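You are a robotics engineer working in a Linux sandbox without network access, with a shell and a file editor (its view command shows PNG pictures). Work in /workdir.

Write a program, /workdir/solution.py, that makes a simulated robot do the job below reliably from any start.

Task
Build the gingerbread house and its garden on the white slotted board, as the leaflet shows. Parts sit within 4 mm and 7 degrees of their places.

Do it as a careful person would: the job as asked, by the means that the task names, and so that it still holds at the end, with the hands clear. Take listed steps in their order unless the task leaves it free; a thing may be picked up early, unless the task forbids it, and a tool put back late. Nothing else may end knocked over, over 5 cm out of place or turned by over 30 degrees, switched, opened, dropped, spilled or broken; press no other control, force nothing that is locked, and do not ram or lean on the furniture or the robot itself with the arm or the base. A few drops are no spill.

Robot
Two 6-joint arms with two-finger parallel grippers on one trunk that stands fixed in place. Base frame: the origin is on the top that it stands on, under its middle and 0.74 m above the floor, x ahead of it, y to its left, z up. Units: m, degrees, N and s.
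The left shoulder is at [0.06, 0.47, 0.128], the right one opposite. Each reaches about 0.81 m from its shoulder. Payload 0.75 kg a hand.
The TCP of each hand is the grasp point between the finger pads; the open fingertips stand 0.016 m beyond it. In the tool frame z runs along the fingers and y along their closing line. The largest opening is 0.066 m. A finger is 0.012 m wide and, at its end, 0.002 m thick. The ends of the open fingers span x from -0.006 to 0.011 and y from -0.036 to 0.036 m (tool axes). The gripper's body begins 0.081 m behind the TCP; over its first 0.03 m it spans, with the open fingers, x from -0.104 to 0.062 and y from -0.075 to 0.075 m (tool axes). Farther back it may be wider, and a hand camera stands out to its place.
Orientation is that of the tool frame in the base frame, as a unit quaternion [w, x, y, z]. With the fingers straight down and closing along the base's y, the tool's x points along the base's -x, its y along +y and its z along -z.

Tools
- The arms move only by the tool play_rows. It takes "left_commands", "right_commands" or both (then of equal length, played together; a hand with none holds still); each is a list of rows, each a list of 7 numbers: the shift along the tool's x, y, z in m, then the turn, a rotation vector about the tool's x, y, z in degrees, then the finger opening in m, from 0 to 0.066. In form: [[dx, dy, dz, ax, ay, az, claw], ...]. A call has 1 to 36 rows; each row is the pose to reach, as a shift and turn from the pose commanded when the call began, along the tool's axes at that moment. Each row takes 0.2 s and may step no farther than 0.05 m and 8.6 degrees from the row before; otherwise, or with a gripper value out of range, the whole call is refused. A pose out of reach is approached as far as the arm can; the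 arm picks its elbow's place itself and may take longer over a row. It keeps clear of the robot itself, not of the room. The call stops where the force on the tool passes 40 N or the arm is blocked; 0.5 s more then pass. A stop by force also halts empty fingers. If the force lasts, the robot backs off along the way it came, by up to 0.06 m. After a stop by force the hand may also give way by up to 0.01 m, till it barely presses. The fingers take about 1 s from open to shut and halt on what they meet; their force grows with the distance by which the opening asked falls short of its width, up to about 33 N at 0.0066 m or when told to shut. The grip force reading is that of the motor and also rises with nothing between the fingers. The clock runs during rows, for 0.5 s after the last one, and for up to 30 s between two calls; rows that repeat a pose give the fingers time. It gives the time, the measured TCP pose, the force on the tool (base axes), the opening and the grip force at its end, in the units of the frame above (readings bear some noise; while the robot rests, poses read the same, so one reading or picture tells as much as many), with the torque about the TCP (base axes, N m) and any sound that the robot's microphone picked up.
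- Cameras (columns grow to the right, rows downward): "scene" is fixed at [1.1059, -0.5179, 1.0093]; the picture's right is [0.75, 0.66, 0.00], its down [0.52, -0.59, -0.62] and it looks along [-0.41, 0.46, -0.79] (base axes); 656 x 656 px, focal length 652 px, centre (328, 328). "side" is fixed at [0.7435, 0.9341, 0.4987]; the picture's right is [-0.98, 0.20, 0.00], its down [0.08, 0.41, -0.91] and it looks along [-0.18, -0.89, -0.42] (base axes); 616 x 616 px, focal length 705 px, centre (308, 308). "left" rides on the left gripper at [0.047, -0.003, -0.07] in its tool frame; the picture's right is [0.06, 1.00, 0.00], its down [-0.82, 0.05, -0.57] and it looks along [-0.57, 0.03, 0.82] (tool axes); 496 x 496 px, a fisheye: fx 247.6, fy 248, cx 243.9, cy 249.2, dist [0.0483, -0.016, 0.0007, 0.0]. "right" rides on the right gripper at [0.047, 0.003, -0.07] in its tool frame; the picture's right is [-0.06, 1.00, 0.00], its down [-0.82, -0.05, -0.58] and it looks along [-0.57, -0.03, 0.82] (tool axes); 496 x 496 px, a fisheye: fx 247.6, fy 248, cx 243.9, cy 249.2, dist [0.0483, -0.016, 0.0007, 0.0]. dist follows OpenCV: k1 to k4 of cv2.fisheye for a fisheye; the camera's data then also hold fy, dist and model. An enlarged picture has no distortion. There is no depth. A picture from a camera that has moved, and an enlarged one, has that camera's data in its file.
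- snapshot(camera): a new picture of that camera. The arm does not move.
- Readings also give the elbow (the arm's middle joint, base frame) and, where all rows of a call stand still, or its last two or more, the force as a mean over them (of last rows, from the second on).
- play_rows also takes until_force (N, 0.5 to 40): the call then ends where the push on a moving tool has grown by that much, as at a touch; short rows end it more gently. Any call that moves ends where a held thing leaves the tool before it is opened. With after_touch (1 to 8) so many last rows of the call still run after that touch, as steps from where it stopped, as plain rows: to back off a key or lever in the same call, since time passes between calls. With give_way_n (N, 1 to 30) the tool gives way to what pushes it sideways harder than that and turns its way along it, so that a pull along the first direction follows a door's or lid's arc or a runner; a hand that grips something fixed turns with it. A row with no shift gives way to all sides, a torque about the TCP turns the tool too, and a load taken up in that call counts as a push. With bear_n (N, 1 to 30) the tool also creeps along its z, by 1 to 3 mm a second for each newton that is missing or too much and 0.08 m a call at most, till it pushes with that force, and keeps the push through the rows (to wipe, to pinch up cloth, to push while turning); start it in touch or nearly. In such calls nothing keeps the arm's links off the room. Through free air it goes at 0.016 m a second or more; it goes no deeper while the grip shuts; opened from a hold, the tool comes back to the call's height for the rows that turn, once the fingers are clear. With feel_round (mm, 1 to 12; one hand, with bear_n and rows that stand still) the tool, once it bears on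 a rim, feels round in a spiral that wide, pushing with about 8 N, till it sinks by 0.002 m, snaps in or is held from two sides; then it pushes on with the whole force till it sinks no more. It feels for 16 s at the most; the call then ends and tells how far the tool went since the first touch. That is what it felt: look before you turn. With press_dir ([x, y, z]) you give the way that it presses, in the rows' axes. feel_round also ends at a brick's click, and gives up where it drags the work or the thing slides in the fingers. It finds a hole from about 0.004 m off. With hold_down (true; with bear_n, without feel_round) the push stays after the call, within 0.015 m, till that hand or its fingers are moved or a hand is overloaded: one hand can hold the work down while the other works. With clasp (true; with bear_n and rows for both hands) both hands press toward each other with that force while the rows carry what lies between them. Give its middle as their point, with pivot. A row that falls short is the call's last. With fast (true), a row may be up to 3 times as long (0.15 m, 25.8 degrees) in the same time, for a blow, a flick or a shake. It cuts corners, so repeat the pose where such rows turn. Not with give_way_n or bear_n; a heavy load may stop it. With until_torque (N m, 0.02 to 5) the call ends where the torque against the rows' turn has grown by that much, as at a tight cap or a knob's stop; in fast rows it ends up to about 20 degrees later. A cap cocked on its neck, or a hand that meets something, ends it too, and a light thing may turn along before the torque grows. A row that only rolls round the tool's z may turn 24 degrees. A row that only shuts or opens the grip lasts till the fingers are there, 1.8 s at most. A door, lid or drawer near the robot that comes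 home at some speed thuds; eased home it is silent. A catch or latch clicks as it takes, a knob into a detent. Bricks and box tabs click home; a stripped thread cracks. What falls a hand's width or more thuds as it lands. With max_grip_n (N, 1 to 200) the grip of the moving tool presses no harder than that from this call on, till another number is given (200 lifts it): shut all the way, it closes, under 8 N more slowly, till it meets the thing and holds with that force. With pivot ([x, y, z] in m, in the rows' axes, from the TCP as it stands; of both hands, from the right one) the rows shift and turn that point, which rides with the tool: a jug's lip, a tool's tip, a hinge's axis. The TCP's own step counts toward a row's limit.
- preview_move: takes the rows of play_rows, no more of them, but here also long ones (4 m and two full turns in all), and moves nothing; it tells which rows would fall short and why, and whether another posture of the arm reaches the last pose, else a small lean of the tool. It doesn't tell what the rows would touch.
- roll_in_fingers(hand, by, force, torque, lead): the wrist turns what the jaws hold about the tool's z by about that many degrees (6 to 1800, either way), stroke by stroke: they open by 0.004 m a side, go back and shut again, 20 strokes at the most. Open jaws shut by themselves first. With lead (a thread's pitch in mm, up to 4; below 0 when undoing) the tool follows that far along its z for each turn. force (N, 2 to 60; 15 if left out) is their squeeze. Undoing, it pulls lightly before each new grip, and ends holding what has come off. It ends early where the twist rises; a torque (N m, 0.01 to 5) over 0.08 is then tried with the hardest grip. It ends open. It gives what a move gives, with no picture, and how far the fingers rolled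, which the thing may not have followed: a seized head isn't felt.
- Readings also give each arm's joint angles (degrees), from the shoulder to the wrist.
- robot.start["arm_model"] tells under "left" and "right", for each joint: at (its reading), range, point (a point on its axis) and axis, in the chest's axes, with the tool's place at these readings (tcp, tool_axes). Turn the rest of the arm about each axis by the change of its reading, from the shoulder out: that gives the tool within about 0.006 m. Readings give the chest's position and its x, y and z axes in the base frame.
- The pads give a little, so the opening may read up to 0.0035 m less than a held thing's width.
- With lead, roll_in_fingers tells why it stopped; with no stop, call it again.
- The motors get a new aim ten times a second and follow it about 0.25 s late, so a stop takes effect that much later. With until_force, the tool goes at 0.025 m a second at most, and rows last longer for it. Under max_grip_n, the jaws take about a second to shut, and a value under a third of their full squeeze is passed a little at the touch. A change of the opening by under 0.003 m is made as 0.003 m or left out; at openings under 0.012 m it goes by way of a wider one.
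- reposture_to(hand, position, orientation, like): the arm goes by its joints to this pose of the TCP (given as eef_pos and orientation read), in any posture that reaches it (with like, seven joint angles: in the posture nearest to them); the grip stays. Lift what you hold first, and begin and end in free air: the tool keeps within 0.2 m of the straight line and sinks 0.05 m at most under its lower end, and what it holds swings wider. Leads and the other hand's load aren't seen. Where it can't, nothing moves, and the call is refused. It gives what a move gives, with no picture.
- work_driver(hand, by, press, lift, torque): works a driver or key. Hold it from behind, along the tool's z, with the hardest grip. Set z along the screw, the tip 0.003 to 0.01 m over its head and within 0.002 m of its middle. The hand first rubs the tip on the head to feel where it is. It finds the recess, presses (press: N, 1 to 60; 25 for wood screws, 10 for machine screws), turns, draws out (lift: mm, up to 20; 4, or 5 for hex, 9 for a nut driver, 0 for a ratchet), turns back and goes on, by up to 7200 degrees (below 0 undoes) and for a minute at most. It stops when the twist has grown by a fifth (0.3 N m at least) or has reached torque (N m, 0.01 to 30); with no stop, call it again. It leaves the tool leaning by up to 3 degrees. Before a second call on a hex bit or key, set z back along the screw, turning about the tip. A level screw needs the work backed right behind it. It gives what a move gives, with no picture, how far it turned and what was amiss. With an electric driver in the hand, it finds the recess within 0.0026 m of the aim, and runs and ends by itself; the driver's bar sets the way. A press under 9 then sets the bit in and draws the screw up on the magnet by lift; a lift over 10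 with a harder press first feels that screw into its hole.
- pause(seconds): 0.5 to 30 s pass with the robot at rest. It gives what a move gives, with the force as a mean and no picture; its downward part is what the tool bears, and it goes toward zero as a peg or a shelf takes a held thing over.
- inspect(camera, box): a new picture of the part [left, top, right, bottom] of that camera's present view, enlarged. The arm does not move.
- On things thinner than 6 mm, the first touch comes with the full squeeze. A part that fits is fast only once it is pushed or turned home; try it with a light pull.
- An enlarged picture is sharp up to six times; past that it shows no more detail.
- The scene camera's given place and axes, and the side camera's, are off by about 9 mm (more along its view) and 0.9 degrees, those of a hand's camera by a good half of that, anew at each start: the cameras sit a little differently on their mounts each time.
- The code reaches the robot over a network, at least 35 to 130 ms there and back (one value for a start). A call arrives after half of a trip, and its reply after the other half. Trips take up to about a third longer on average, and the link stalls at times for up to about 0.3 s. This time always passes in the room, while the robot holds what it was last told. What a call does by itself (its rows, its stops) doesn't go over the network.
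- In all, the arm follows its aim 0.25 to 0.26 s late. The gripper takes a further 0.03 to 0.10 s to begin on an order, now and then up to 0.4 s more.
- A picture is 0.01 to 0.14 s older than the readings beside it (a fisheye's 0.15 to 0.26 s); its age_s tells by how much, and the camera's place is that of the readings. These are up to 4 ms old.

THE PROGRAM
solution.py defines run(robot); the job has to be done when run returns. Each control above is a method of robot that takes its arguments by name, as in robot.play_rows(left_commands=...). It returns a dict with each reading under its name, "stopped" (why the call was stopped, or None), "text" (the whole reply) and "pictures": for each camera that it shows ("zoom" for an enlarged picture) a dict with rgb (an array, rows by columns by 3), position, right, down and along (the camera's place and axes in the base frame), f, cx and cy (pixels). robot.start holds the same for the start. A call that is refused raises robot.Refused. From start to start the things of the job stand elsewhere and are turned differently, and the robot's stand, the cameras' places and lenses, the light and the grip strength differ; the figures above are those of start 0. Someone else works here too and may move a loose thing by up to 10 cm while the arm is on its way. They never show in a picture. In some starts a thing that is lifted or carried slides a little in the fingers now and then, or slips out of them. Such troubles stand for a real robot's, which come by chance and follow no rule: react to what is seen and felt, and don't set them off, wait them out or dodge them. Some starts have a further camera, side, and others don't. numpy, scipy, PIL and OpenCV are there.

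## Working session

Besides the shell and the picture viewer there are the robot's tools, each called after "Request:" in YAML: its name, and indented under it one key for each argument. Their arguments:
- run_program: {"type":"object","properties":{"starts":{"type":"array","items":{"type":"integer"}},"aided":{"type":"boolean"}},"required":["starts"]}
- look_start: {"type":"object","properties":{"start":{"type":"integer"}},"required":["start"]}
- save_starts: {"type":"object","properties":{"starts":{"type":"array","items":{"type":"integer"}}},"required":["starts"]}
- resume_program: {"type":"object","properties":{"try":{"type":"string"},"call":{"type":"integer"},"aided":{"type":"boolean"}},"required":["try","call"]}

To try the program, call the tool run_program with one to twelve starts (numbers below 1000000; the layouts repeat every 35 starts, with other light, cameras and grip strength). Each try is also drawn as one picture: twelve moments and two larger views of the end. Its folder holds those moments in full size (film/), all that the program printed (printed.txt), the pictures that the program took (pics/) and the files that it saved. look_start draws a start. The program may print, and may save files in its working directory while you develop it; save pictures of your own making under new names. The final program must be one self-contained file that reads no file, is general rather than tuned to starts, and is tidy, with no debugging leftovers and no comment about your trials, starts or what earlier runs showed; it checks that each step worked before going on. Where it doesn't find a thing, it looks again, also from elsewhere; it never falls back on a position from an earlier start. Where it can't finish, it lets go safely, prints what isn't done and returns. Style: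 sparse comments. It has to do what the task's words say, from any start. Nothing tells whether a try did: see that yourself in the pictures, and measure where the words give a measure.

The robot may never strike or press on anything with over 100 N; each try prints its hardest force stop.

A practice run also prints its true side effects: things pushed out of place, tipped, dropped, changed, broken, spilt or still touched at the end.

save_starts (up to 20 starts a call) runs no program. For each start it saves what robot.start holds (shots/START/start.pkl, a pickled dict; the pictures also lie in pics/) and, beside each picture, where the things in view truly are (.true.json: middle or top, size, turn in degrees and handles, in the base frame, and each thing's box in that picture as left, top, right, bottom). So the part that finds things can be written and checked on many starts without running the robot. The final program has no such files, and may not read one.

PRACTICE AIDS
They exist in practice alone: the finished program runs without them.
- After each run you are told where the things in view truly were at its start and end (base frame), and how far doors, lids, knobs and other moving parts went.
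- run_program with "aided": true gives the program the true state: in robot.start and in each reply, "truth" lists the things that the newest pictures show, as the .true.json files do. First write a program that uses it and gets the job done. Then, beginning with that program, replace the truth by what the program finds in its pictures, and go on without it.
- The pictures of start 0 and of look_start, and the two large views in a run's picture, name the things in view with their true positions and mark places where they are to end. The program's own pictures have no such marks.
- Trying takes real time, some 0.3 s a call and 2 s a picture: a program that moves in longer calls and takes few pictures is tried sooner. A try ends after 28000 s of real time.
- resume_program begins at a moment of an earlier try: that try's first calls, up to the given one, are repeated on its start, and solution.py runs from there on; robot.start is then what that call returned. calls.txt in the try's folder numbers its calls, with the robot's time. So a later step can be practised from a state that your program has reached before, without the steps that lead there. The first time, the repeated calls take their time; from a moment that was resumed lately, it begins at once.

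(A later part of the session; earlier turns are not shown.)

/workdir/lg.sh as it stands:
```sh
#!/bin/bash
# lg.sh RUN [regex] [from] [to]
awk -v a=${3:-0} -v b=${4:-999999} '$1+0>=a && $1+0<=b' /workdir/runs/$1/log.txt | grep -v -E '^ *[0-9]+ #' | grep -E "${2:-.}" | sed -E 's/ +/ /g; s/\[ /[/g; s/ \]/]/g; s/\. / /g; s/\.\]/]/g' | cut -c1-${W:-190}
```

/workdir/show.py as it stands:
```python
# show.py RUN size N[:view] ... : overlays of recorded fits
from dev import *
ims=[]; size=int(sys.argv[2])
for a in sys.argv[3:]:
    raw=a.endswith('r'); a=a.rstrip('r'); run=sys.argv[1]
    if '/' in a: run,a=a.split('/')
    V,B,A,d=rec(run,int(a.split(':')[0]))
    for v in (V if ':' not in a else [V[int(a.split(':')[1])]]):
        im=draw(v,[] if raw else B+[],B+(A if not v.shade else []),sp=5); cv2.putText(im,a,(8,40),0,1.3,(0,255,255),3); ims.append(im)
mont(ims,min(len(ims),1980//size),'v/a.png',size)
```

```bash
cd /workdir && W=170 ./lg.sh 037_start261 . 630 1130 | grep -v -E 'travel|route' | head -150
```

```text
 634 observe hs share 0.96 2496 | wall 0.89/152 [-0.3 -0.1 -0.1 0.1 -0.1 0] rec 29
 634 RESULT wall [-0.3 -0.1 -0.1 0.1 -0.1 0] 0
 634 CHECKPOINT step0 call 163 cpu 74 mem ['247012', '210308'] robot t 331.90
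 634 FETCH wall 0.07 inf [0 0 51] tilt 0.00
 642 observe h share 0.86 624 | wall 0.96/70 [0.3 -1.1 0.2 -0.5 0.2 -0.1] rec 30
 647 gripped 6.50 33.30 [-0.8 -0 0.7 -0 0 0.2]
 660 STOPPED t: 349.0
 660 TROUBLE step Interrupted('stopped in row 23 (right hand): the held thing left the tool; the commanded pose is now the measured one') call 170 at ['step', 'fit_in', '
 660 CHECKPOINT trouble170 call 170 cpu 75 mem ['247012', '210312'] robot t 349.00
 673 observe s share 0.81 869 rec 31
 679 observe ssss share 0.90 5123 rec 32
 681 observe ssss share 0.90 5121 | chimney 0.72/29 [0.4 -1.8 -0.5 0.6 0.2 0.5] rec 33
 682 audit chimney 0.12 29.00 0.72 0.03
 691 observe h share 0.88 840 rec 34
 698 observe h share 0.90 691 rec 35
 704 find wall 0.68 [328.8 -189 15 1 -14.6 0.2] 14.65
 705 seek [409.2 -190.93 99.34] ['wall'] rec 36
 718 glimpse wall 0.44 [769.01 352.49 14.8]
 725 observe h share 0.76 65 rec 37
 731 observe h share 0.91 208 rec 38
 735 find wall 0.07 [798.9 400.1 8.2 25.8 3.9 -23.1] 25.87
 735 seek [769.01 352.49 14.8] ['wall'] rec 39
 742 glimpse wall 0.43 [767.42 345.56 9.3]
 742 glimpse wall 0.47 [317.32 -195.38 49.7]
 749 observe h share 0.81 660 rec 40
 759 observe h share 0.86 646 rec 41
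 764 find wall 0.94 [334.8 -191 17.8 0.7 -24.5 0.8] 24.49
 764 seek [317.32 -195.38 49.7] [] rec 42
 773 FETCH wall 0.46 inf [6 0 51] tilt 10.00
 780 observe h share 0.94 616 | wall 0.73/91 [-0.2 -0.5 0 -0.4 -0.3 -0.5] rec 43
 784 gripped 6.50 33.60 [-0.2 0.2 0.8 0.2 -0.1 -0]
 798 observe hs share 0.92 1972 ground 0.99 wider 1 1 3 | wall 0.31/209 [0.6 -0.2 0.6 -0.1 0.7 0.5] rec 44
 804 above [-3.68 -2.75 2.53] 1 -1
 812 swept [4 0.61 -4.69] [-7.5, -6.1, 5.1]
 822 rocked [9.15 -0.01 -2.37] [-3.4, -3.5, 7.6]
 835 observe hs share 0.93 1822 ground 0.97 wider 1 1 3 | wall 0.49/196 [-0.1 0.6 0.6 1 3.3 0.2] rec 45
 842 above [-4.09 3.53 1.02] 1 1
 854 swept [2.35 1.3 -6.64] [-8.4, -6.3, 3.4]
 860 pressed [11.43 0.44 -5.14] [5.2, 1.2, 19.7]
 872 observe hs share 0.94 2248 ground 0.98 wider 1 1 3 | wall 0.50/207 [-8.4 1 2.2 0.8 9.1 0.4] rec 46
 884 observe hs share 0.93 2131 ground 0.98 wider 1 1 3 | wall 0.46/207 [-0.4 -0.7 -0.6 -0.4 0.6 -0.3] rec 47
 892 above [5.64 3.94 2.7] -1 1
 906 swept [3.11 1.41 -1.8] [6.2, 5.1, 4.3]
 922 observe hs share 0.95 2202 ground 0.99 wider 1 1 3 | wall 0.45/210 [-3.4 0.5 0.8 0.8 4.5 -0.5] rec 48
 930 above [-4.88 -5.16 2.04] 1 -1
 943 swept [2.91 1.09 -6.43] [-6.7, -5.8, 3.8]
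 951 rocked [8.02 0.56 -2.84] [-4.9, -4.3, 6.0]
 962 observe hs share 0.93 2144 ground 0.98 wider 1 1 3 | wall 0.36/213 [-4 -0.2 0.2 -0 4.3 -0.1] rec 49
 971 above [-4.3 4.39 1.4] 1 1
 986 swept [3.42 1.39 -6.88] [-6.9, -4.8, 1.0]
 993 pressed [12.49 0.09 -4.96] [5.6, 0.5, 17.4]
 997 TROUBLE step Awkward('the wall does not go in') call 245 at ['step', 'fit_in']
 997 CHECKPOINT trouble245 call 245 cpu 106 mem ['247012', '210396'] robot t 512.40
1014 observe s share 0.82 893 rec 50
1020 observe ssss share 0.89 5184 rec 51
1040 observe hs share 0.82 1821 ground 0.82 wider 1 5 3 | wall 0.64/200 [-10.4 -1.4 -0.9 -2.1 7.9 -3.9] rec 52
1052 observe hs share 0.80 1821 | wall 0.72/214 [-0.4 -0.3 0 0 0.9 0] rec 53
1056 above [-4.04 2.82 1.11] 1 1
1070 swept [-0.34 -0.26 -8.55] [-8.9, 4.0, 4.2]
1076 pressed [7.95 0.42 -7.21] [-1.2, -2.3, 14.7]
1086 observe hs share 0.80 1947 ground 0.78 wider 1 5 3 | wall 0.58/187 [2.2 -2.6 1.2 -0.9 7.2 -1.9] rec 54
1086 RESULT wall [2.2 -2.6 1.2 -0.9 7.2 -1.9] 1
1086 FETCH wall 0.20 inf [-6 0 46] tilt 0.00
1094 observe h share 0.72 411 | wall 0.64/71 [-0.2 0.4 0.1 0.1 0.4 3.1] rec 55
1099 gripped 6.50 33.00 [0.9 1.1 0.6 -0 0.2 -0.1]
1118 observe hs share 0.94 2091 ground 0.99 wider 1 1 3 | wall 0.43/220 [0.5 -0.2 2.9 0.2 1.8 -0.7] rec 56
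1123 above [-2.29 -1.94 3.28] 1 -1
1128 swept [3.21 0.63 -6.75] [-7.6, -5.5, 2.0]
```

```bash
cd /workdir && echo 259; W=170 ./lg.sh 037_start259 'FETCH|ASIDE|RESULT|TROUBLE|UNBUILT|LOST|FOUND|gripped|ROOFS|CENTRE|fetched|wiggled|pressed|display|HUNT' 1100 2070 | head -70; echo 262;  W=170 ./lg.sh 037_start262 'FETCH|ASIDE|RESULT|TROUBLE|UNBUILT|LOST|FOUND|HUNT' | head -50; ls runs/037_start259/cp* runs/037_start261/cp* runs/037_start262/cp* | tr '\n' ' '
```

```text
259
1140 RESULT roof [-3.1 -1.7 -0.3 -1.2 -0.2 -0.1] 0
1140 TROUBLE step Interrupted('the roof is not in its place') call 298 at ['step']
1174 FETCH roof 5.64 inf [-0 0 15] tilt 50.00
1191 gripped 19.20 33.10 [-1.4 -1.5 -0.5 0.4 -0.2 0.3]
1282 RESULT roof [-1 1.8 -0.5 1.3 -0.1 -0.3] 1
1282 FETCH ridge 2.97 inf [18 0 36] tilt 10.00
1298 gripped 6.50 32.80 [-1 -1 -0 0.3 0.1 -0.3]
1341 pressed 7.46 [-2.17 0.48 6.57] [2.2, 2.8, 2.8]
1346 pressed -4 [-3.58 0.02 0.02] [4.3, 4.9, 11.1]
1350 fetched [3.3 -0.68 1.09] [10.3, 7.7, 4.5]
1356 fetched [-6.64 -0.73 -0.02] [-9.9, -8.0, 0.6]
1360 fetched [4.48 -1.18 0.83] [9.6, 8.7, 3.1]
1363 wiggled [-0.1 -0.24 0.06] [-7.8, -6.5, 0.4]
1374 RESULT ridge [0.7 -0.2 -1.7 -0 0.1 0.1] 0
1388 FETCH chimney 1.98 inf [0 0 21] tilt 20.00
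1402 gripped 21.80 32.90 [-1 -0.7 -0.9 -0.2 0.1 -0.1]
1445 pressed -4 [-1.35 -0.35 -1.11] [6.6, 2.7, 10.5]
1463 RESULT chimney [-1.2 1.9 -1 -1.5 -1.6 0.6] 1
2046 UNBUILT ridge 209.86 84.54
2046 UNBUILT chimney 306.64 92.74
2052 ROOFS [array([0.8, 0.6, -0.1]), array([-0.5, 0.2, -0.1])]
2053 FETCH ridge inf inf [-42 0 36] tilt 50.00
2053 TROUBLE step Interrupted('the ridge cannot be brought to its place') call 480 at ['step', 'fetch']
2066 FETCH ridge inf inf [-42 0 36] tilt 50.00
2066 TROUBLE step Interrupted('the ridge cannot be brought to its place') call 484 at ['step', 'fetch']
262
 215 ASIDE red lollipop 36.10 table [280 320 7.33] tilt 70.00 [-1.82 0.49 52.18]
 258 TROUBLE slide Interrupted('stopped in row 20 (left hand): the held thing left the tool; the commanded pose is now the measured one') call 38 at ['slide', 'stow', 'se
 310 ASIDE green lollipop 36.80 table [290 520 7.33] tilt 110.00 [-1.82 -0.49 50.82]
 461 FETCH roof 1.63 inf [0 0 15] tilt 10.00
 520 FETCH chimney 1.61 inf [0 0 21] tilt 10.00
 716 ASIDE blue lollipop 30.66 table [300 80 7.33] tilt 80.00 [-1.9 -0.51 51.85]
 849 FETCH wall 0.00 inf [0 0 51] tilt 0.00
 895 RESULT wall [-0.5 -0.3 -0 -0 0.1 -0.2] 0
 895 FETCH wall 0.00 inf [0 0 51] tilt 0.00
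 951 RESULT wall [-0.4 -0.3 -0 -0.1 0 -0.1] 0
 951 FETCH gable 0.02 inf [0 0 52] tilt 0.00
1018 RESULT gable [-0 -0.1 -0.4 0.2 0.3 0.2] 0
1018 FETCH gable 0.02 inf [0 0 52] tilt 0.00
1083 RESULT gable [0.2 -0.2 -0.6 0 -0.1 0.2] 0
1084 FETCH door inf inf [0 -1.5 32] tilt 60.00
1084 TROUBLE step Interrupted('the door cannot be brought to its place') call 284 at ['step', 'fetch']
1100 FETCH door inf inf [0 -1.5 32] tilt 60.00
1100 TROUBLE step Interrupted('the door cannot be brought to its place') call 289 at ['step', 'fetch']
1112 FETCH door inf inf [0 -1.5 32] tilt 60.00
1112 TROUBLE step Interrupted('the door cannot be brought to its place') call 293 at ['step', 'fetch']
1124 FETCH door inf inf [0 -1.5 32] tilt 60.00
1124 TROUBLE step Interrupted('the door cannot be brought to its place') call 297 at ['step', 'fetch']
1135 FETCH door inf inf [0 -1.5 32] tilt 60.00
1135 TROUBLE step Interrupted('the door cannot be brought to its place') call 301 at ['step', 'fetch']
1146 FETCH door inf inf [0 -1.5 32] tilt 60.00
1146 TROUBLE step Interrupted('the door cannot be brought to its place') call 305 at ['step', 'fetch']
runs/037_start259/cp_bench_right.pkl runs/037_start259/cp_step0.pkl runs/037_start259/cp_step1.pkl runs/037_start259/cp_step2.pkl runs/037_start259/cp_step3.pkl runs/037_start259/cp_step4.pkl runs/037_start259/cp_step5.pkl runs/037_start259/cp_step6.pkl runs/037_start259/cp_step7.pkl runs/037_start259/cp_step8.pkl runs/037_start259/cp_survey.pkl runs/037_start259/cp_trouble298.pkl runs/037_start259/cp_trouble480.pkl runs/037_start259/cp_trouble484.pkl runs/037_start259/cp_trouble488.pkl runs/037_start259/cp_trouble492.pkl runs/037_start259/cp_trouble496.pkl runs/037_start259/cp_trouble500.pkl runs/037_start261/cp_bench_left.pkl runs/037_start261/cp_bench_right.pkl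 runs/037_start261/cp_built.pkl runs/037_start261/cp_step0.pkl runs/037_start261/cp_step1.pkl runs/037_start261/cp_step10.pkl runs/037_start261/cp_step11.pkl runs/037_start261/cp_step12.pkl runs/037_start261/cp_step13.pkl runs/037_start261/cp_step14.pkl runs/037_start261/cp_step15.pkl runs/037_start261/cp_step16.pkl runs/037_start261/cp_step17.pkl runs/037_start261/cp_step18.pkl runs/037_start261/cp_step19.pkl runs/037_start261/cp_step2.pkl runs/037_start261/cp_step3.pkl runs/037_start261/cp_step4.pkl runs/037_start261/cp_step5.pkl runs/037_start261/cp_step6.pkl runs/037_start261/cp_step7.pkl runs/037_start261/cp_step8.pkl runs/037_start261/cp_step9.pkl runs/037_start261/cp_survey.pkl runs/037_start261/cp_trouble170.pkl runs/037_start261/cp_trouble245.pkl runs/037_start261/cp_trouble374.pkl runs/037_start262/cp_bench_right.pkl runs/037_start262/cp_step0.pkl runs/037_start262/cp_step1.pkl runs/037_start262/cp_step2.pkl runs/037_start262/cp_step3.pkl runs/037_start262/cp_survey.pkl runs/037_start262/cp_trouble284.pkl runs/037_start262/cp_trouble289.pkl runs/037_start262/cp_trouble293.pkl runs/037_start262/cp_trouble297.pkl runs/037_start262/cp_trouble301.pkl runs/037_start262/cp_trouble305.pkl runs/037_start262/cp_trouble38.pkl 
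```

```bash
cd /workdir && W=170 ./lg.sh 037_start261 . 1128 1215 | head -24; echo; W=200 ./lg.sh 037_start259 . 1463 2052 | cut -c1-150 | head -90; python3 show.py 037_start261 490 42:0r 43:0 44:0 44:1 45:0 45:1 53:0 53:1 54:0 54:1 56:0 56:1 
```

```text
1128 swept [3.21 0.63 -6.75] [-7.6, -5.5, 2.0]
1132 pressed [12.3 1.01 -3.7] [5.2, -0.2, 18.2]
1143 observe hs share 0.92 2011 ground 0.96 wider 1 1 3 | wall 0.44/222 [-7.9 -0.8 0.1 -1 10.8 0] rec 57
1155 observe hs share 0.88 2334 ground 0.85 wider 1 1 3 | wall 0.49/229 [-0.3 -0.1 0.2 -0.1 0.2 0] rec 58
1161 above [6.21 -4.31 3.59] -1 -1
1169 swept [9.73 -2.13 -3.45] [12.6, 7.0, -0.1]
1176 rocked [6.94 -2.69 -6] [11.4, 7.1, -1.3]
1178 pressed [6.7 -1.99 -12.12] [-1.1, -1.1, 11.0]
1187 observe hs share 0.91 2260 ground 0.91 wider 1 1 3 | wall 0.47/194 [1.1 -1.5 0.4 -0.4 -2 -0.2] rec 59
1187 RESULT wall [1.1 -1.5 0.4 -0.4 -2 -0.2] 2
1187 CHECKPOINT step1 call 296 cpu 124 mem ['247012', '210396'] robot t 607.50
1187 FETCH gable 0.02 inf [0 0 52] tilt 0.00
1197 observe h share 0.85 784 | gable 0.86/92 [0.4 -0.5 -0.2 0.1 0 0] rec 60
1201 gripped 6.60 32.80 [-1.8 0.4 1 -0.3 -0.1 0.4]

1463 observe hs share 0.70 1654 ground 0.69 wider 1 1 3 | chimney 0.33/126 [-1.2 1.9 -1 -1.5 -1.6 0.6] rec 65
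1463 RESULT chimney [-1.2 1.9 -1 -1.5 -1.6 0.6] 1
1463 CHECKPOINT step8 call 395 cpu 105 mem ['278772', '242392'] robot t 725.00
1471 observe h share 0.62 704 rec 66
1479 observe h share 0.67 550 rec 67
1486 observe s share 0.93 1210 rec 68
1491 observe shhsss share 0.85 6745 rec 69
1498 observe shhsss share 0.85 6762 ground 0.75 wider 1 1 3 | door 0.10/28 [0 -0.2 0.1 -2.8 0 0] rec 70
1498 audit door 0.00 20.00 0.10 -0.04
1507 observe shhsss share 0.85 6771 ground 0.76 wider 1 1 3 | ridge 0.22/157 [0.1 -0.2 -0 -5.7 0.7 0.2] rec 71
1507 audit ridge 0.20 143.00 0.35 -0.03
1515 observe shhsss share 0.87 6741 ground 0.79 wider 1 1 3 | roof 0.36/437 [0.8 0.7 -0.2 -0.4 -0.5 0.4] rec 72
1515 audit roof 0.27 430.00 0.60 0.10
1522 observe shhsss share 0.88 6730 ground 0.76 wider 1 5 3 | chimney 0.60/114 [4.5 4.6 0.1 14.2 4.4 1.1] rec 73
1522 audit chimney 0.29 106.00 0.60 0.05
1577 observe h share 0.75 930 rec 74
1584 observe h share 0.72 593 rec 75
1589 find door 0.27 [689.1 -69.8 12.8 97.7 -17 10.3] 99.01
1593 find ridge 0.57 [471.4 -102.4 88.6 11.5 -6.6 -2.2] 13.27
1597 find chimney 0.47 [401.3 -46.2 33.4 46.1 -95.2 -89.1] 91.24
1597 seek [411.38 -94.83 35] ['door', 'ridge', 'chimney'] rec 76
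1620 glimpse door 0.94 [110.92 466.4 13.44]
1627 observe h share 0.94 407 rec 77
1636 observe h share 0.83 181 rec 78
1640 find door 0.69 [103.3 485.2 8.7 90.8 9.3 1.3] 91.27
1640 seek [110.92 466.4 13.44] ['door', 'ridge', 'chimney'] rec 79
1651 glimpse door 0.87 [134.81 437.62 31.72]
1651 glimpse door 0.68 [691.33 694.03 6.46]
1656 observe h share 0.97 174 rec 80
1663 observe h share 0.93 193 rec 81
1669 find door 0.55 [689.5 682.3 19.5 70.5 97.2 73.1] 107.03
1669 seek [691.33 694.03 6.46] ['door', 'ridge', 'chimney'] rec 82
1683 glimpse chimney 0.20 [507.7 -110 32.38]
1692 observe h share 0.68 763 rec 83
1700 observe h share 0.75 835 rec 84
1707 find chimney 0.49 [468.1 -92.7 121.9 -4.8 1.9 -0.7] 5.11
1707 seek [507.7 -110 32.38] ['door', 'ridge', 'chimney'] rec 85
1725 glimpse chimney 0.20 [514.51 -111.94 35.32]
1725 glimpse chimney 0.18 [512.78 -88.03 39.08]
1734 observe h share 0.75 934 rec 86
1740 observe h share 0.70 600 rec 87
1748 find door 0.56 [692.3 -72.7 20.9 109.4 -10.5 -1.1] 109.91
1748 seek [411.38 -94.83 35] ['door', 'ridge', 'chimney'] rec 88
1764 observe h share 0.65 770 rec 89
1773 find door 0.62 [531.8 379.7 32.8 21.1 -19.3 -142.8] 21.63
1773 seek [411.38 -94.83 35] ['door', 'ridge', 'chimney'] rec 90
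1800 observe h share 0.71 664 rec 91
1810 find door 0.17 [414.8 -91.4 4.6 -0.8 -0.2 -88.8] 0.81
1810 seek [411.38 -94.83 35] ['door', 'ridge', 'chimney'] rec 92
1840 observe h share 0.65 649 rec 93
1853 find door 0.31 [407.5 -95.6 9.8 0.5 0.7 -93.6] 0.83
1853 seek [411.38 -94.83 35] ['door', 'ridge', 'chimney'] rec 94
1885 observe h share 0.67 814 rec 95
1890 observe h share 0.73 960 rec 96
1895 find ridge 0.47 [381.8 -90 27.9 -4.9 10.8 -26.2] 11.75
1895 seek [469.06 -96.12 113] ['door', 'ridge', 'chimney'] rec 97
1905 observe h share 0.65 888 rec 98
1911 find ridge 0.38 [470.8 -105.8 85.5 5.4 -1.5 -1.2] 5.58
1912 seek [469.06 -96.12 113] ['door', 'ridge', 'chimney'] rec 99
1925 observe h share 0.92 621 rec 100
1935 find ridge 0.48 [470.3 -104.9 72.4 1.4 -1.1 -1.3] 1.82
1935 seek [469.06 -96.12 113] ['door', 'ridge', 'chimney'] rec 101
1946 observe h share 0.87 780 rec 102
1958 find ridge 0.41 [469.9 -82.3 72 5.4 -0.4 -1.2] 5.42
1958 seek [469.06 -96.12 113] ['door', 'ridge', 'chimney'] rec 103
1974 observe h share 0.88 1077 rec 104
1979 observe h share 0.86 965 rec 105
1985 find chimney 1.00 [564.7 -364.6 25.1 -2.9 88.1 27.5] 87.06
1985 seek [469.08 -96.14 137.5] ['door', 'ridge'] rec 106
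1999 observe h share 0.94 594 rec 107
2005 observe h share 0.91 639 rec 108
2011 find door 0.22 [704.4 755.9 12.3 99.4 3.6 19.1] 98.80
2011 find ridge -0.30 [495.3 -364.4 5 0 0 94.2] 0.26
2011 seek [470.83 503.92 13.75] ['door', 'ridge'] rec 109
2021 observe h share 0.97 824 rec 110
2027 observe h share 0.92 615 rec 111
2036 find door 0.30 [364.9 -624.6 5.2 -18.7 -13.4 176.7] 14.83
2038 find ridge 1.35 [573.2 -274.3 12.7 11.2 -102.5 -119.3] 79.82
2038 seek [482.17 -430.51 9.75] ['door'] rec 112
2046 UNBUILT ridge 209.86 84.54
2046 UNBUILT chimney 306.64 92.74
2052 observe hhs share 0.77 2547 ground 0.72 wider 1 1 3 | roof 0.39/462 [0.8 0.6 -0.1 0.1 -0.3 0.1] | roof 0.43/338 [-0.5 0.2 -0.1 -0.4 0 -0.2] rec 1
2052 ROOFS [array([0.8, 0.6, -0.1]), array([-0.5, 0.2, -0.1])]
```

View /workdir/v/a.png

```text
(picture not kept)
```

```bash
cd /workdir && cat src/f_world.py | grep -v '#D$'
```

```text
# ---------------------------------------------------------------- the table and what is on it

class World:
    """Keeps track of all things, and moves the arms among them."""

    def __init__(self, robot):
        self.robot, self.things, self.lost, self.table = robot, [], [], Body('table', np.eye(4))
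        self.rng, self.setbacks, self.lanes = np.random.default_rng(0), 0, []
        self.arms = {name: Arm(robot, name) for name in ('right', 'left')}
        self.scene = Body('camera', camera_pose(robot.start['pictures']['scene']))
        self.scene.doubt(6, 6, 9, .7, .7, .7)
        self.whole = View(robot.start['pictures']['scene'], self.scene)

    def named(self, *kinds):
        return [b for b in self.things if b.kind in kinds]

    def others(self, *bodies):
        return [b for b in self.things if b not in bodies]

    def whim(self, count):
        """Random costs that lead to other plans after a setback."""
        return self.rng.random(count) * min(self.setbacks, 3)

    def shade(self):
        return [b for arm in self.arms.values() for b in arm.fingers + arm.palm[1:] + arm.links]

    def overview(self):
        picture = self.robot.snapshot(camera='scene')['pictures']['scene']
        return View(picture, self.scene, [body.frozen() for body in self.shade()])

    def glance(self, arm):
        return arm.view(self.shade())

    def zoom(self, point, size):
        side = self.whole.size.min()
        half = np.clip(size * self.whole.f[0] / norm(point - self.scene.T[:3, 3]), side / 6, side - 2) / 2
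        u = np.clip(self.whole.project(point), half + 1, self.whole.size - half - 1)
        corners = [int(v) for v in (*(u - int(half)), *(u + int(half)))]
        picture = self.robot.inspect(camera='scene', box=corners)['pictures']['zoom']
        return View(picture, self.scene, [body.frozen() for body in self.shade()])

    def riders(self, body):
        return [b for b in self.things if body in b.line()]

    def track(self, fit):
        """Follows the bases that the fixed camera shows away from their places; tells if there were any."""
        views, moved = [v for v in fit.views if v.camera is self.scene], False
        for base in self.named(*BASES) if views else ():
            group = self.riders(base)
            share = fit.share(*group, views=views)
            if fit.seen(*group, views=views) > 80 and share < .56:
                trial = Fit(views, group, {base: spread(18, 18, 0, 0, 0, 4)}, self.things).search().refine()
                if trial.share(*group) > max(share + .15, .5):
                    base.cov, moved = trial.covariance(base) + spread(1, 1, 0, 0, 0, .3), True
                else:
                    trial.undo()
                    moved |= share < .45 and self.locate(base, group, [self.overview()], .6)
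        return moved

    def observe(self, views, *subjects, again=False):
        """Fits the arms, the bases and the subjects to these pictures, searching more widely for what fits badly."""
        arms = [a for a in self.arms.values() if any(v.camera is a.camera for v in views) or a.held in subjects]
        tools = {a.tool: a.uncertainty() for a in arms}
        steady = {body: body.cov + spread(.3, .3, 0, 0, 0, .06) for body in self.named(*BASES)}
        own = {body: steady.get(body, body.cov + spread(.2, .2, .2, .2, .2, .2)) for body in subjects}
        if any(v.camera is self.scene for v in views):
            steady[self.scene] = self.scene.cov + spread(.2, .2, .2, .005, .005, .005)
        shown = [b for b in self.things if b.kind != 'leaflet' and (b in subjects or b.parent not in tools)]
        fixed = [b for b in shown if not set(b.line()) & set(subjects)]

        @functools.lru_cache(None)
        def fitted(wider, looser, coarse=True):
            free = {**steady, **{b: cov * wider for b, cov in tools.items()}, **{b: cov * looser for b, cov in own.items()}}
            fit = Fit(views, shown, free, self.things)
            fit.search([b for b in free if b not in subjects], fixed)
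            for body in subjects:
                if coarse:
                    fit.search([body], self.riders(body))
                if body.shape.ball:
                    fit.aim(body, .25 * looser ** .3)
            fit.refine().undo()
            return fit

        def widen(merit, enough, toll):
            tried = {}
            for factor in (1, 5, 20):
                tried[factor] = merit(factor) - toll * len(tried)
                if merit(factor) > enough + .2 * (factor > 1):
                    break
            return max(tried, key=tried.get)

        def ground(fit):
            return fit.agreement(*fixed if fit.seen(*fixed) > 60 else shown)

        def match(fit):
            return min([fit.agreement(*self.riders(b)) for b in subjects] + [1])

        def best(looser):
            # The search by colour takes a shaded ball for a smaller one, so a fit without it may be better.
            fit = fitted(wider, looser)
            doubtful = looser == 1 and match(fit) < .78 and any(b.shape.ball for b in subjects)
            return max(fit, fitted(wider, 1, False), key=match) if doubtful else fit

        if not again and self.track(fitted(1, 1)):
            return self.observe(views, *subjects, again=True)
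        if not again and self.scene not in steady and ground(fitted(1, 1)) < .55:
            # A hand's camera alone cannot tell whether the arm or a base is out of place.
            self.observe([self.overview()])
            return self.observe(views, *subjects, again=True)
        wider = widen(lambda k: ground(fitted(k, 1)), .55, .05) if tools else 1
        looser = widen(lambda k: match(best(k)), .52, .12)
        fit = best(looser)
        fit.set(fit.x)
        fit.sound = min(fit.share(*shown), ground(fit)) > .42
        if not fit.sound:
            fit.undo()
            return fit
        for body, rel in zip(fit.free, fit.start):
            if body in subjects and fit.share(*self.riders(body)) < .3:
                body.rel = rel
            else:
                body.cov = fit.covariance(body)
        for arm in arms:
            arm.error_cov *= wider
            arm.learn(arm.tool.cov)
        return fit

    def verify(self, views, *subjects):
        """Observes before a hand closes in, which it must not do if a base has been moved since the plan was made."""
        expected = {base: base.T for base in self.named(*BASES)}
        fit = self.observe(views, *subjects)
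        for base, T in expected.items():
            if apart(base.T, T)[0] > 12:
                raise Interrupted('the %s has been moved' % base.kind)
        return fit

    def tell_sides(self, chimney, views):
        """Turns the chimney's model by a quarter if its notch shows on the other sides."""
        support = []
        for _ in range(2):
            fit = Fit(views, [chimney], {chimney: spread(1, 1, 1, 2, 2, 2)}, self.things, spacing=1.5).refine()
            fit.undo()
            support.append(fit.count([chimney])[2])
            chimney.rel = chimney.rel @ turn(2, np.pi / 2)
        chimney.rel = chimney.rel @ turn(2, np.pi / 2 if support[1] > support[0] else np.pi)

    def travel(self, arm, goal, opening=None):
        """Brings the arm to a posture by a free way. The fingers close only on arrival, as something may stand between them."""
        opening = arm.opening if opening is None else opening
        way = route(arm, goal, self.others(arm.held), arm.width if arm.held else max(opening, arm.width))
        path = arm.timed(way, 26. if arm.held else 34.)
        arm.follow(path, [max(opening, arm.opening)] * (len(path) - 2) + [opening] * 2)
        if not arm.in_step and room(arm, arm.q[None], self.others(arm.held), arm.width, 20, arm.held)[0] > 12:
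            arm.resync()

    def disengage(self, arm):
        """Draws the hand straight out of a tight spot, upward if it holds something."""
        heights = (0, 25, 50, 85)
        poses = np.array([shift(z=h) @ arm.tool.T if arm.held else arm.tool.T @ shift(z=-.6 * h) for h in heights])
        q = arm.joints(poses)
        free = np.where(np.isfinite(strain(q, rad(4))), room(arm, q, self.others(arm.held), arm.width, 6, arm.held), -9)
        if free.argmax():
            arm.relax()
            arm.move(poses[free.argmax()])

    def withdraw(self, arm):
        rest = rad([35 * arm.side, -12, 100, 0, 85, 0])
        if np.abs(arm.q - rest).max() > rad(5):
            self.travel(arm, rest)

    def fellow(self, arm):
        return self.arms['right' if arm.side > 0 else 'left']

    def give_way(self, arm):
        self.withdraw(self.fellow(arm))

    def peer(self, arm, point, earlier=(), distance=300):
        """A picture of this point from the hand, from another side than the earlier pictures."""
        tool = np.array([turn(2, a) @ turn(1, t) @ DOWN for a in rad(np.arange(0, 360, 20)) for t in rad([-35, -20, -5, 10, 25])] * 2)
        camera = tool @ arm.camera.rel
        sight = camera[:, :3, :3] @ [0, -.4, .917]
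        eye = point - sight * np.repeat([distance, 1.25 * distance], len(tool) // 2)[:, None]
        tool[:, :3, 3] = eye - camera[:, :3, 3]
        q = arm.joints(tool)
        cost = strain(q) + .3 * norm(q - arm.q, axis=1) + 3 * (1 + sight[:, 2])
        for view in earlier:
            cost += 8 * np.maximum(unit(eye - point) @ unit(view.camera.T[:3, 3] - point) - .7, 0)
        for i in np.argsort(cost)[:np.isfinite(cost).sum()]:
            if room(arm, q[i:i + 1], self.others(arm.held), 66, 40, arm.held)[0] > 35:
                self.travel(arm, q[i], None if arm.held else 66)
                view = self.glance(arm)
                return [view.freeze()] if self.observe([view]).sound else []
        return []

    def nearest(self, point):
        return min(self.arms.values(), key=lambda arm: norm(arm.base[:2, 3] - point[:2]))

    def locate(self, base, group, views, enough=.45):
        """Looks all over the table for a base and what stands on it, and tells whether it was found."""
        known, best = self.others(*group), (enough, base.T)
        for T, _ in propose(base.kind, views, known, 3):
            for a in (0, np.pi)[:1 + (base.kind == 'board')]:
                base.T = T @ turn(2, a)
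                fit = Fit(views, group, {base: spread(6, 6, 8, 1, 1, 2)}, known + group).search().refine()
                best = max(best, (fit.share(*group), shift(*base.T[:2, 3]) @ turn(2, yaw_of(base.T))), key=lambda b: b[0])
        base.T = best[1]
        if best[0] > enough:
            base.doubt(8, 8, 0, 0, 0, 2)
        return best[0] > enough

    def find_base(self, kind, views):
        base = Body(kind, np.eye(4))
        group = [base] + [Body(k, S, base) for k, S in RACK_SEATS.get(kind, ()) if k in TAB]
        if not self.named(kind) and self.locate(base, group, views):
            self.things += group

    def seats(self, base, kind):
        """The free places on a base that take this kind."""
        places = [S for k, S in RACK_SEATS.get(base.kind, STEPS) if k == kind or base.kind != 'board' and {k, kind} <= {*LOLLIPOPS}]
        return [S for S in places if all(apart(base.T @ S, b.T)[0] > 9 for b in self.things if b.parent is base)]

    def lodge(self, part):
        """Rests the part on the table if it lies about that low, or lets it ride on a base if that alone bears it."""
        part.attach(None)
        lowest = apply(part.T, part.shape.corners)[:, 2].min()
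        for base in self.named(*BASES):
            if np.all(np.abs(apply(inv(base.T), part.centre)[:2]) < base.shape.high[:2] - 5) and lowest > 2.8:
                part.attach(base)
        if part.shape.ball:
            lowest = apply(part.T, part.shape.ball[0])[2] - BALL
        if part.parent is None and lowest < 4:
            part.T = shift(z=-lowest) @ part.T

    def loosen(self, part):
        """Allows for how a part at rest may lean in its slot or have stirred."""
        if part.kind in TAB and part.T[2, 2] > .9:
            part.doubt(.7, .6, .4, 4, .7, .7, frame=part.T @ shift(z=5))
        else:
            middle = part.shape.ball[0] if part.shape.ball else part.shape.centre
            part.doubt(2, 2, .7, 3, 3, 4, frame=shift(*apply(part.T, middle)))

    def find(self, kind, views):
        def judged(T, known, width=0):
            part = Body(kind, T)
            self.loosen(part)
            part.doubt(*width * np.array([1, 1, .5, .5, .5, 1]))
            if known:
                Fit(views, [part], {part: part.cov}, self.things + [part]).search().refine()
            for _ in range(2 - known):
                fit = Fit(views, [part], {part: spread(2, 2, 2, 4, 4, 4)}, self.things + [part]).refine()
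            part.cov = fit.covariance(part)
            quality, aloft = colour_match(part, views, self.things), gaps(part.shape, part.T[None], self.things)[0]
            doubts = .1 * max(aloft - 4, 0) + .3 * (sum(fit.seen(part, views=[v]) > 5 for v in views) < 2)
            return fit.count([part])[1] / (fit.seen(part) + 15) + min(quality, .5) - doubts, part

        homes = [base.T @ S for base in self.named(*BASES) for S in self.seats(base, kind)]
        last = [b.T for b in self.lost if b.kind == kind]
        trials = [judged(T, True) for T in homes + last]
        if max(merit for merit, _ in trials) < 1.1:
            trials += [judged(T, True, width) for T in last for width in (7, 12)]
            trials += [judged(T, False) for T, _ in propose(kind, views, self.things)]
        merit, part = max(trials, key=lambda trial: trial[0])
        if merit > .75:
            found = min([b for b in self.lost if b.kind == kind], key=lambda b: norm(b.centre - part.centre))
            found.T, found.cov = part.T, part.cov
            self.regain(found)

    def seek(self, point, parts, tries):
        """Looks for these lost parts near a point, from more and more sides."""
        arm, views = self.nearest(point), []
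        for k in range(tries):
            kinds = [b.kind for b in parts if b in self.lost]
            if not kinds:
                break
            aside = 110 * (k > 1) * np.array([np.cos(2.4 * k), np.sin(2.4 * k), 0])
            views += self.peer(arm, point * [1, 1, 0] + aside, views)
            if k:
                near = views + [self.zoom(point, 430)]
                for kind in kinds:
                    self.find(kind, near)
        if views:
            self.withdraw(arm)

    def hunt(self, parts):
        """Seeks lost parts where they were last, where the fixed camera shows their colour, and round each base."""
        parts, visited = list(parts), []

        def visit(point, wanted):
            if all(norm((point - p)[:2]) > 60 for p in visited):
                visited.append(point)
                self.seek(point, wanted, 2)

        for part in parts:
            if part in self.lost:
                visit(part.centre, [b for b in parts if norm(b.centre - part.centre) < 250])
        for part in parts:
            for T, quality in propose(part.kind, [self.overview()], self.things) if part in self.lost else ():
                if part in self.lost and quality > .15:
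                    visit(apply(T, part.shape.centre), [part])
        for part in parts:
            self.seek(part.centre, [part], 5)
        for base in self.named(*BASES):
            visit(base.centre, parts)

    def lose(self, part):
        if part in self.things:
            part.attach(None)
            self.things.remove(part)
            self.lost.append(part)

    def regain(self, part):
        self.lost.remove(part)
        self.things.append(part)
        self.lodge(part)

    def audit(self, closer=()):
        """Looks the table over, and takes what is not in its place as lost."""
        views = [self.overview()]
        fit = self.observe(views)
        for base in self.named(*BASES):
            if fit.share(*self.riders(base)) < .55:
                base.doubt(20, 20, 0, 0, 0, 4)
                if self.observe(views, base).share(*self.riders(base)) < .5:
                    self.locate(base, self.riders(base), views)
        views += [*closer] + [self.zoom(b.centre + 15 * UP, 2.7 * b.shape.radius) for b in self.named(*BASES)]
        fit = self.observe(views)
        for part in fit.shown:
            held = any(arm.held is part for arm in self.arms.values())
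            if part.kind not in BASES and not held and fit.seen(part) > 15 and fit.agreement(part) < .35:
                rel, expected = part.rel, part.T
                self.loosen(part)
                share = self.observe(views, part).share(part)
                far, turned = astray(part, expected)
                if share < .5 or far > 6 or turned > rad(12):
                    part.rel = rel
                    if fit.share(part) < .35 and colour_match(part, views, self.others(part)) < .15:
                        self.lose(part)

    def survey(self):
        """Clears the view, and finds the board, the racks, the leaflet and the loose parts."""
        for arm in self.arms.values():
            arm.resync()
            arm.follow(arm.timed([arm.q, np.r_[rad(35 * arm.side), arm.q[1:]]], 34.))
            self.withdraw(arm)
            for waist in (0, 20, 50, None):
                if arm.calibrate():
                    break
                if waist is None:
                    raise Failed('the fingertips are not to be seen')
                self.travel(arm, np.r_[rad(waist * arm.side), arm.q[1:]])
        views, given = [self.overview()], self.scene.T
        for kind in BASES[::-1]:
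            self.find_base(kind, views)
        self.observe(views)
        self.find_base('leaflet', views)
        for kind, arm in itertools.product(BASES, self.arms.values()):
            if not self.named(kind):
                self.find_base(kind, [self.overview()] + self.peer(arm, np.array([500, 200 * arm.side, 0]), distance=400))
                self.withdraw(arm)
        if len(self.named(*BASES)) < 3:
            raise Failed('the board or a rack is not to be found')
        views += [self.zoom(b.centre + 15 * UP, 2.5 * b.shape.radius) for b in self.named(*BASES)]
        self.scene.doubt(2, 2, 2, .1, .1, .1)
        for body in self.named(*BASES):
            body.doubt(2, 2, 0, 0, 0, .5)
        self.observe(views)
        # The pictures leave a shift and turn of everything over the table open; the camera's given pose settles it.
        weights = 1 / np.r_[5, 5, 8, rad([.5, .5, .5])]
        x, y, yaw = -np.linalg.lstsq(adjoint(inv(given))[:, [0, 1, 5]] * weights[:, None], to_twist(inv(given) @ self.scene.T) * weights, rcond=None)[0]
        for body in self.named(*BASES, 'leaflet') + [self.scene]:
            body.T = shift(x, y) @ turn(2, yaw) @ body.T
        self.lost = [Body(kind, self.named('house rack')[0].T @ shift(30)) for kind in ('roof', 'roof', 'chimney')]
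        self.lost += [Body(kind, self.named('garden rack')[0].T) for kind in LOLLIPOPS]
        self.hunt(self.lost)
```

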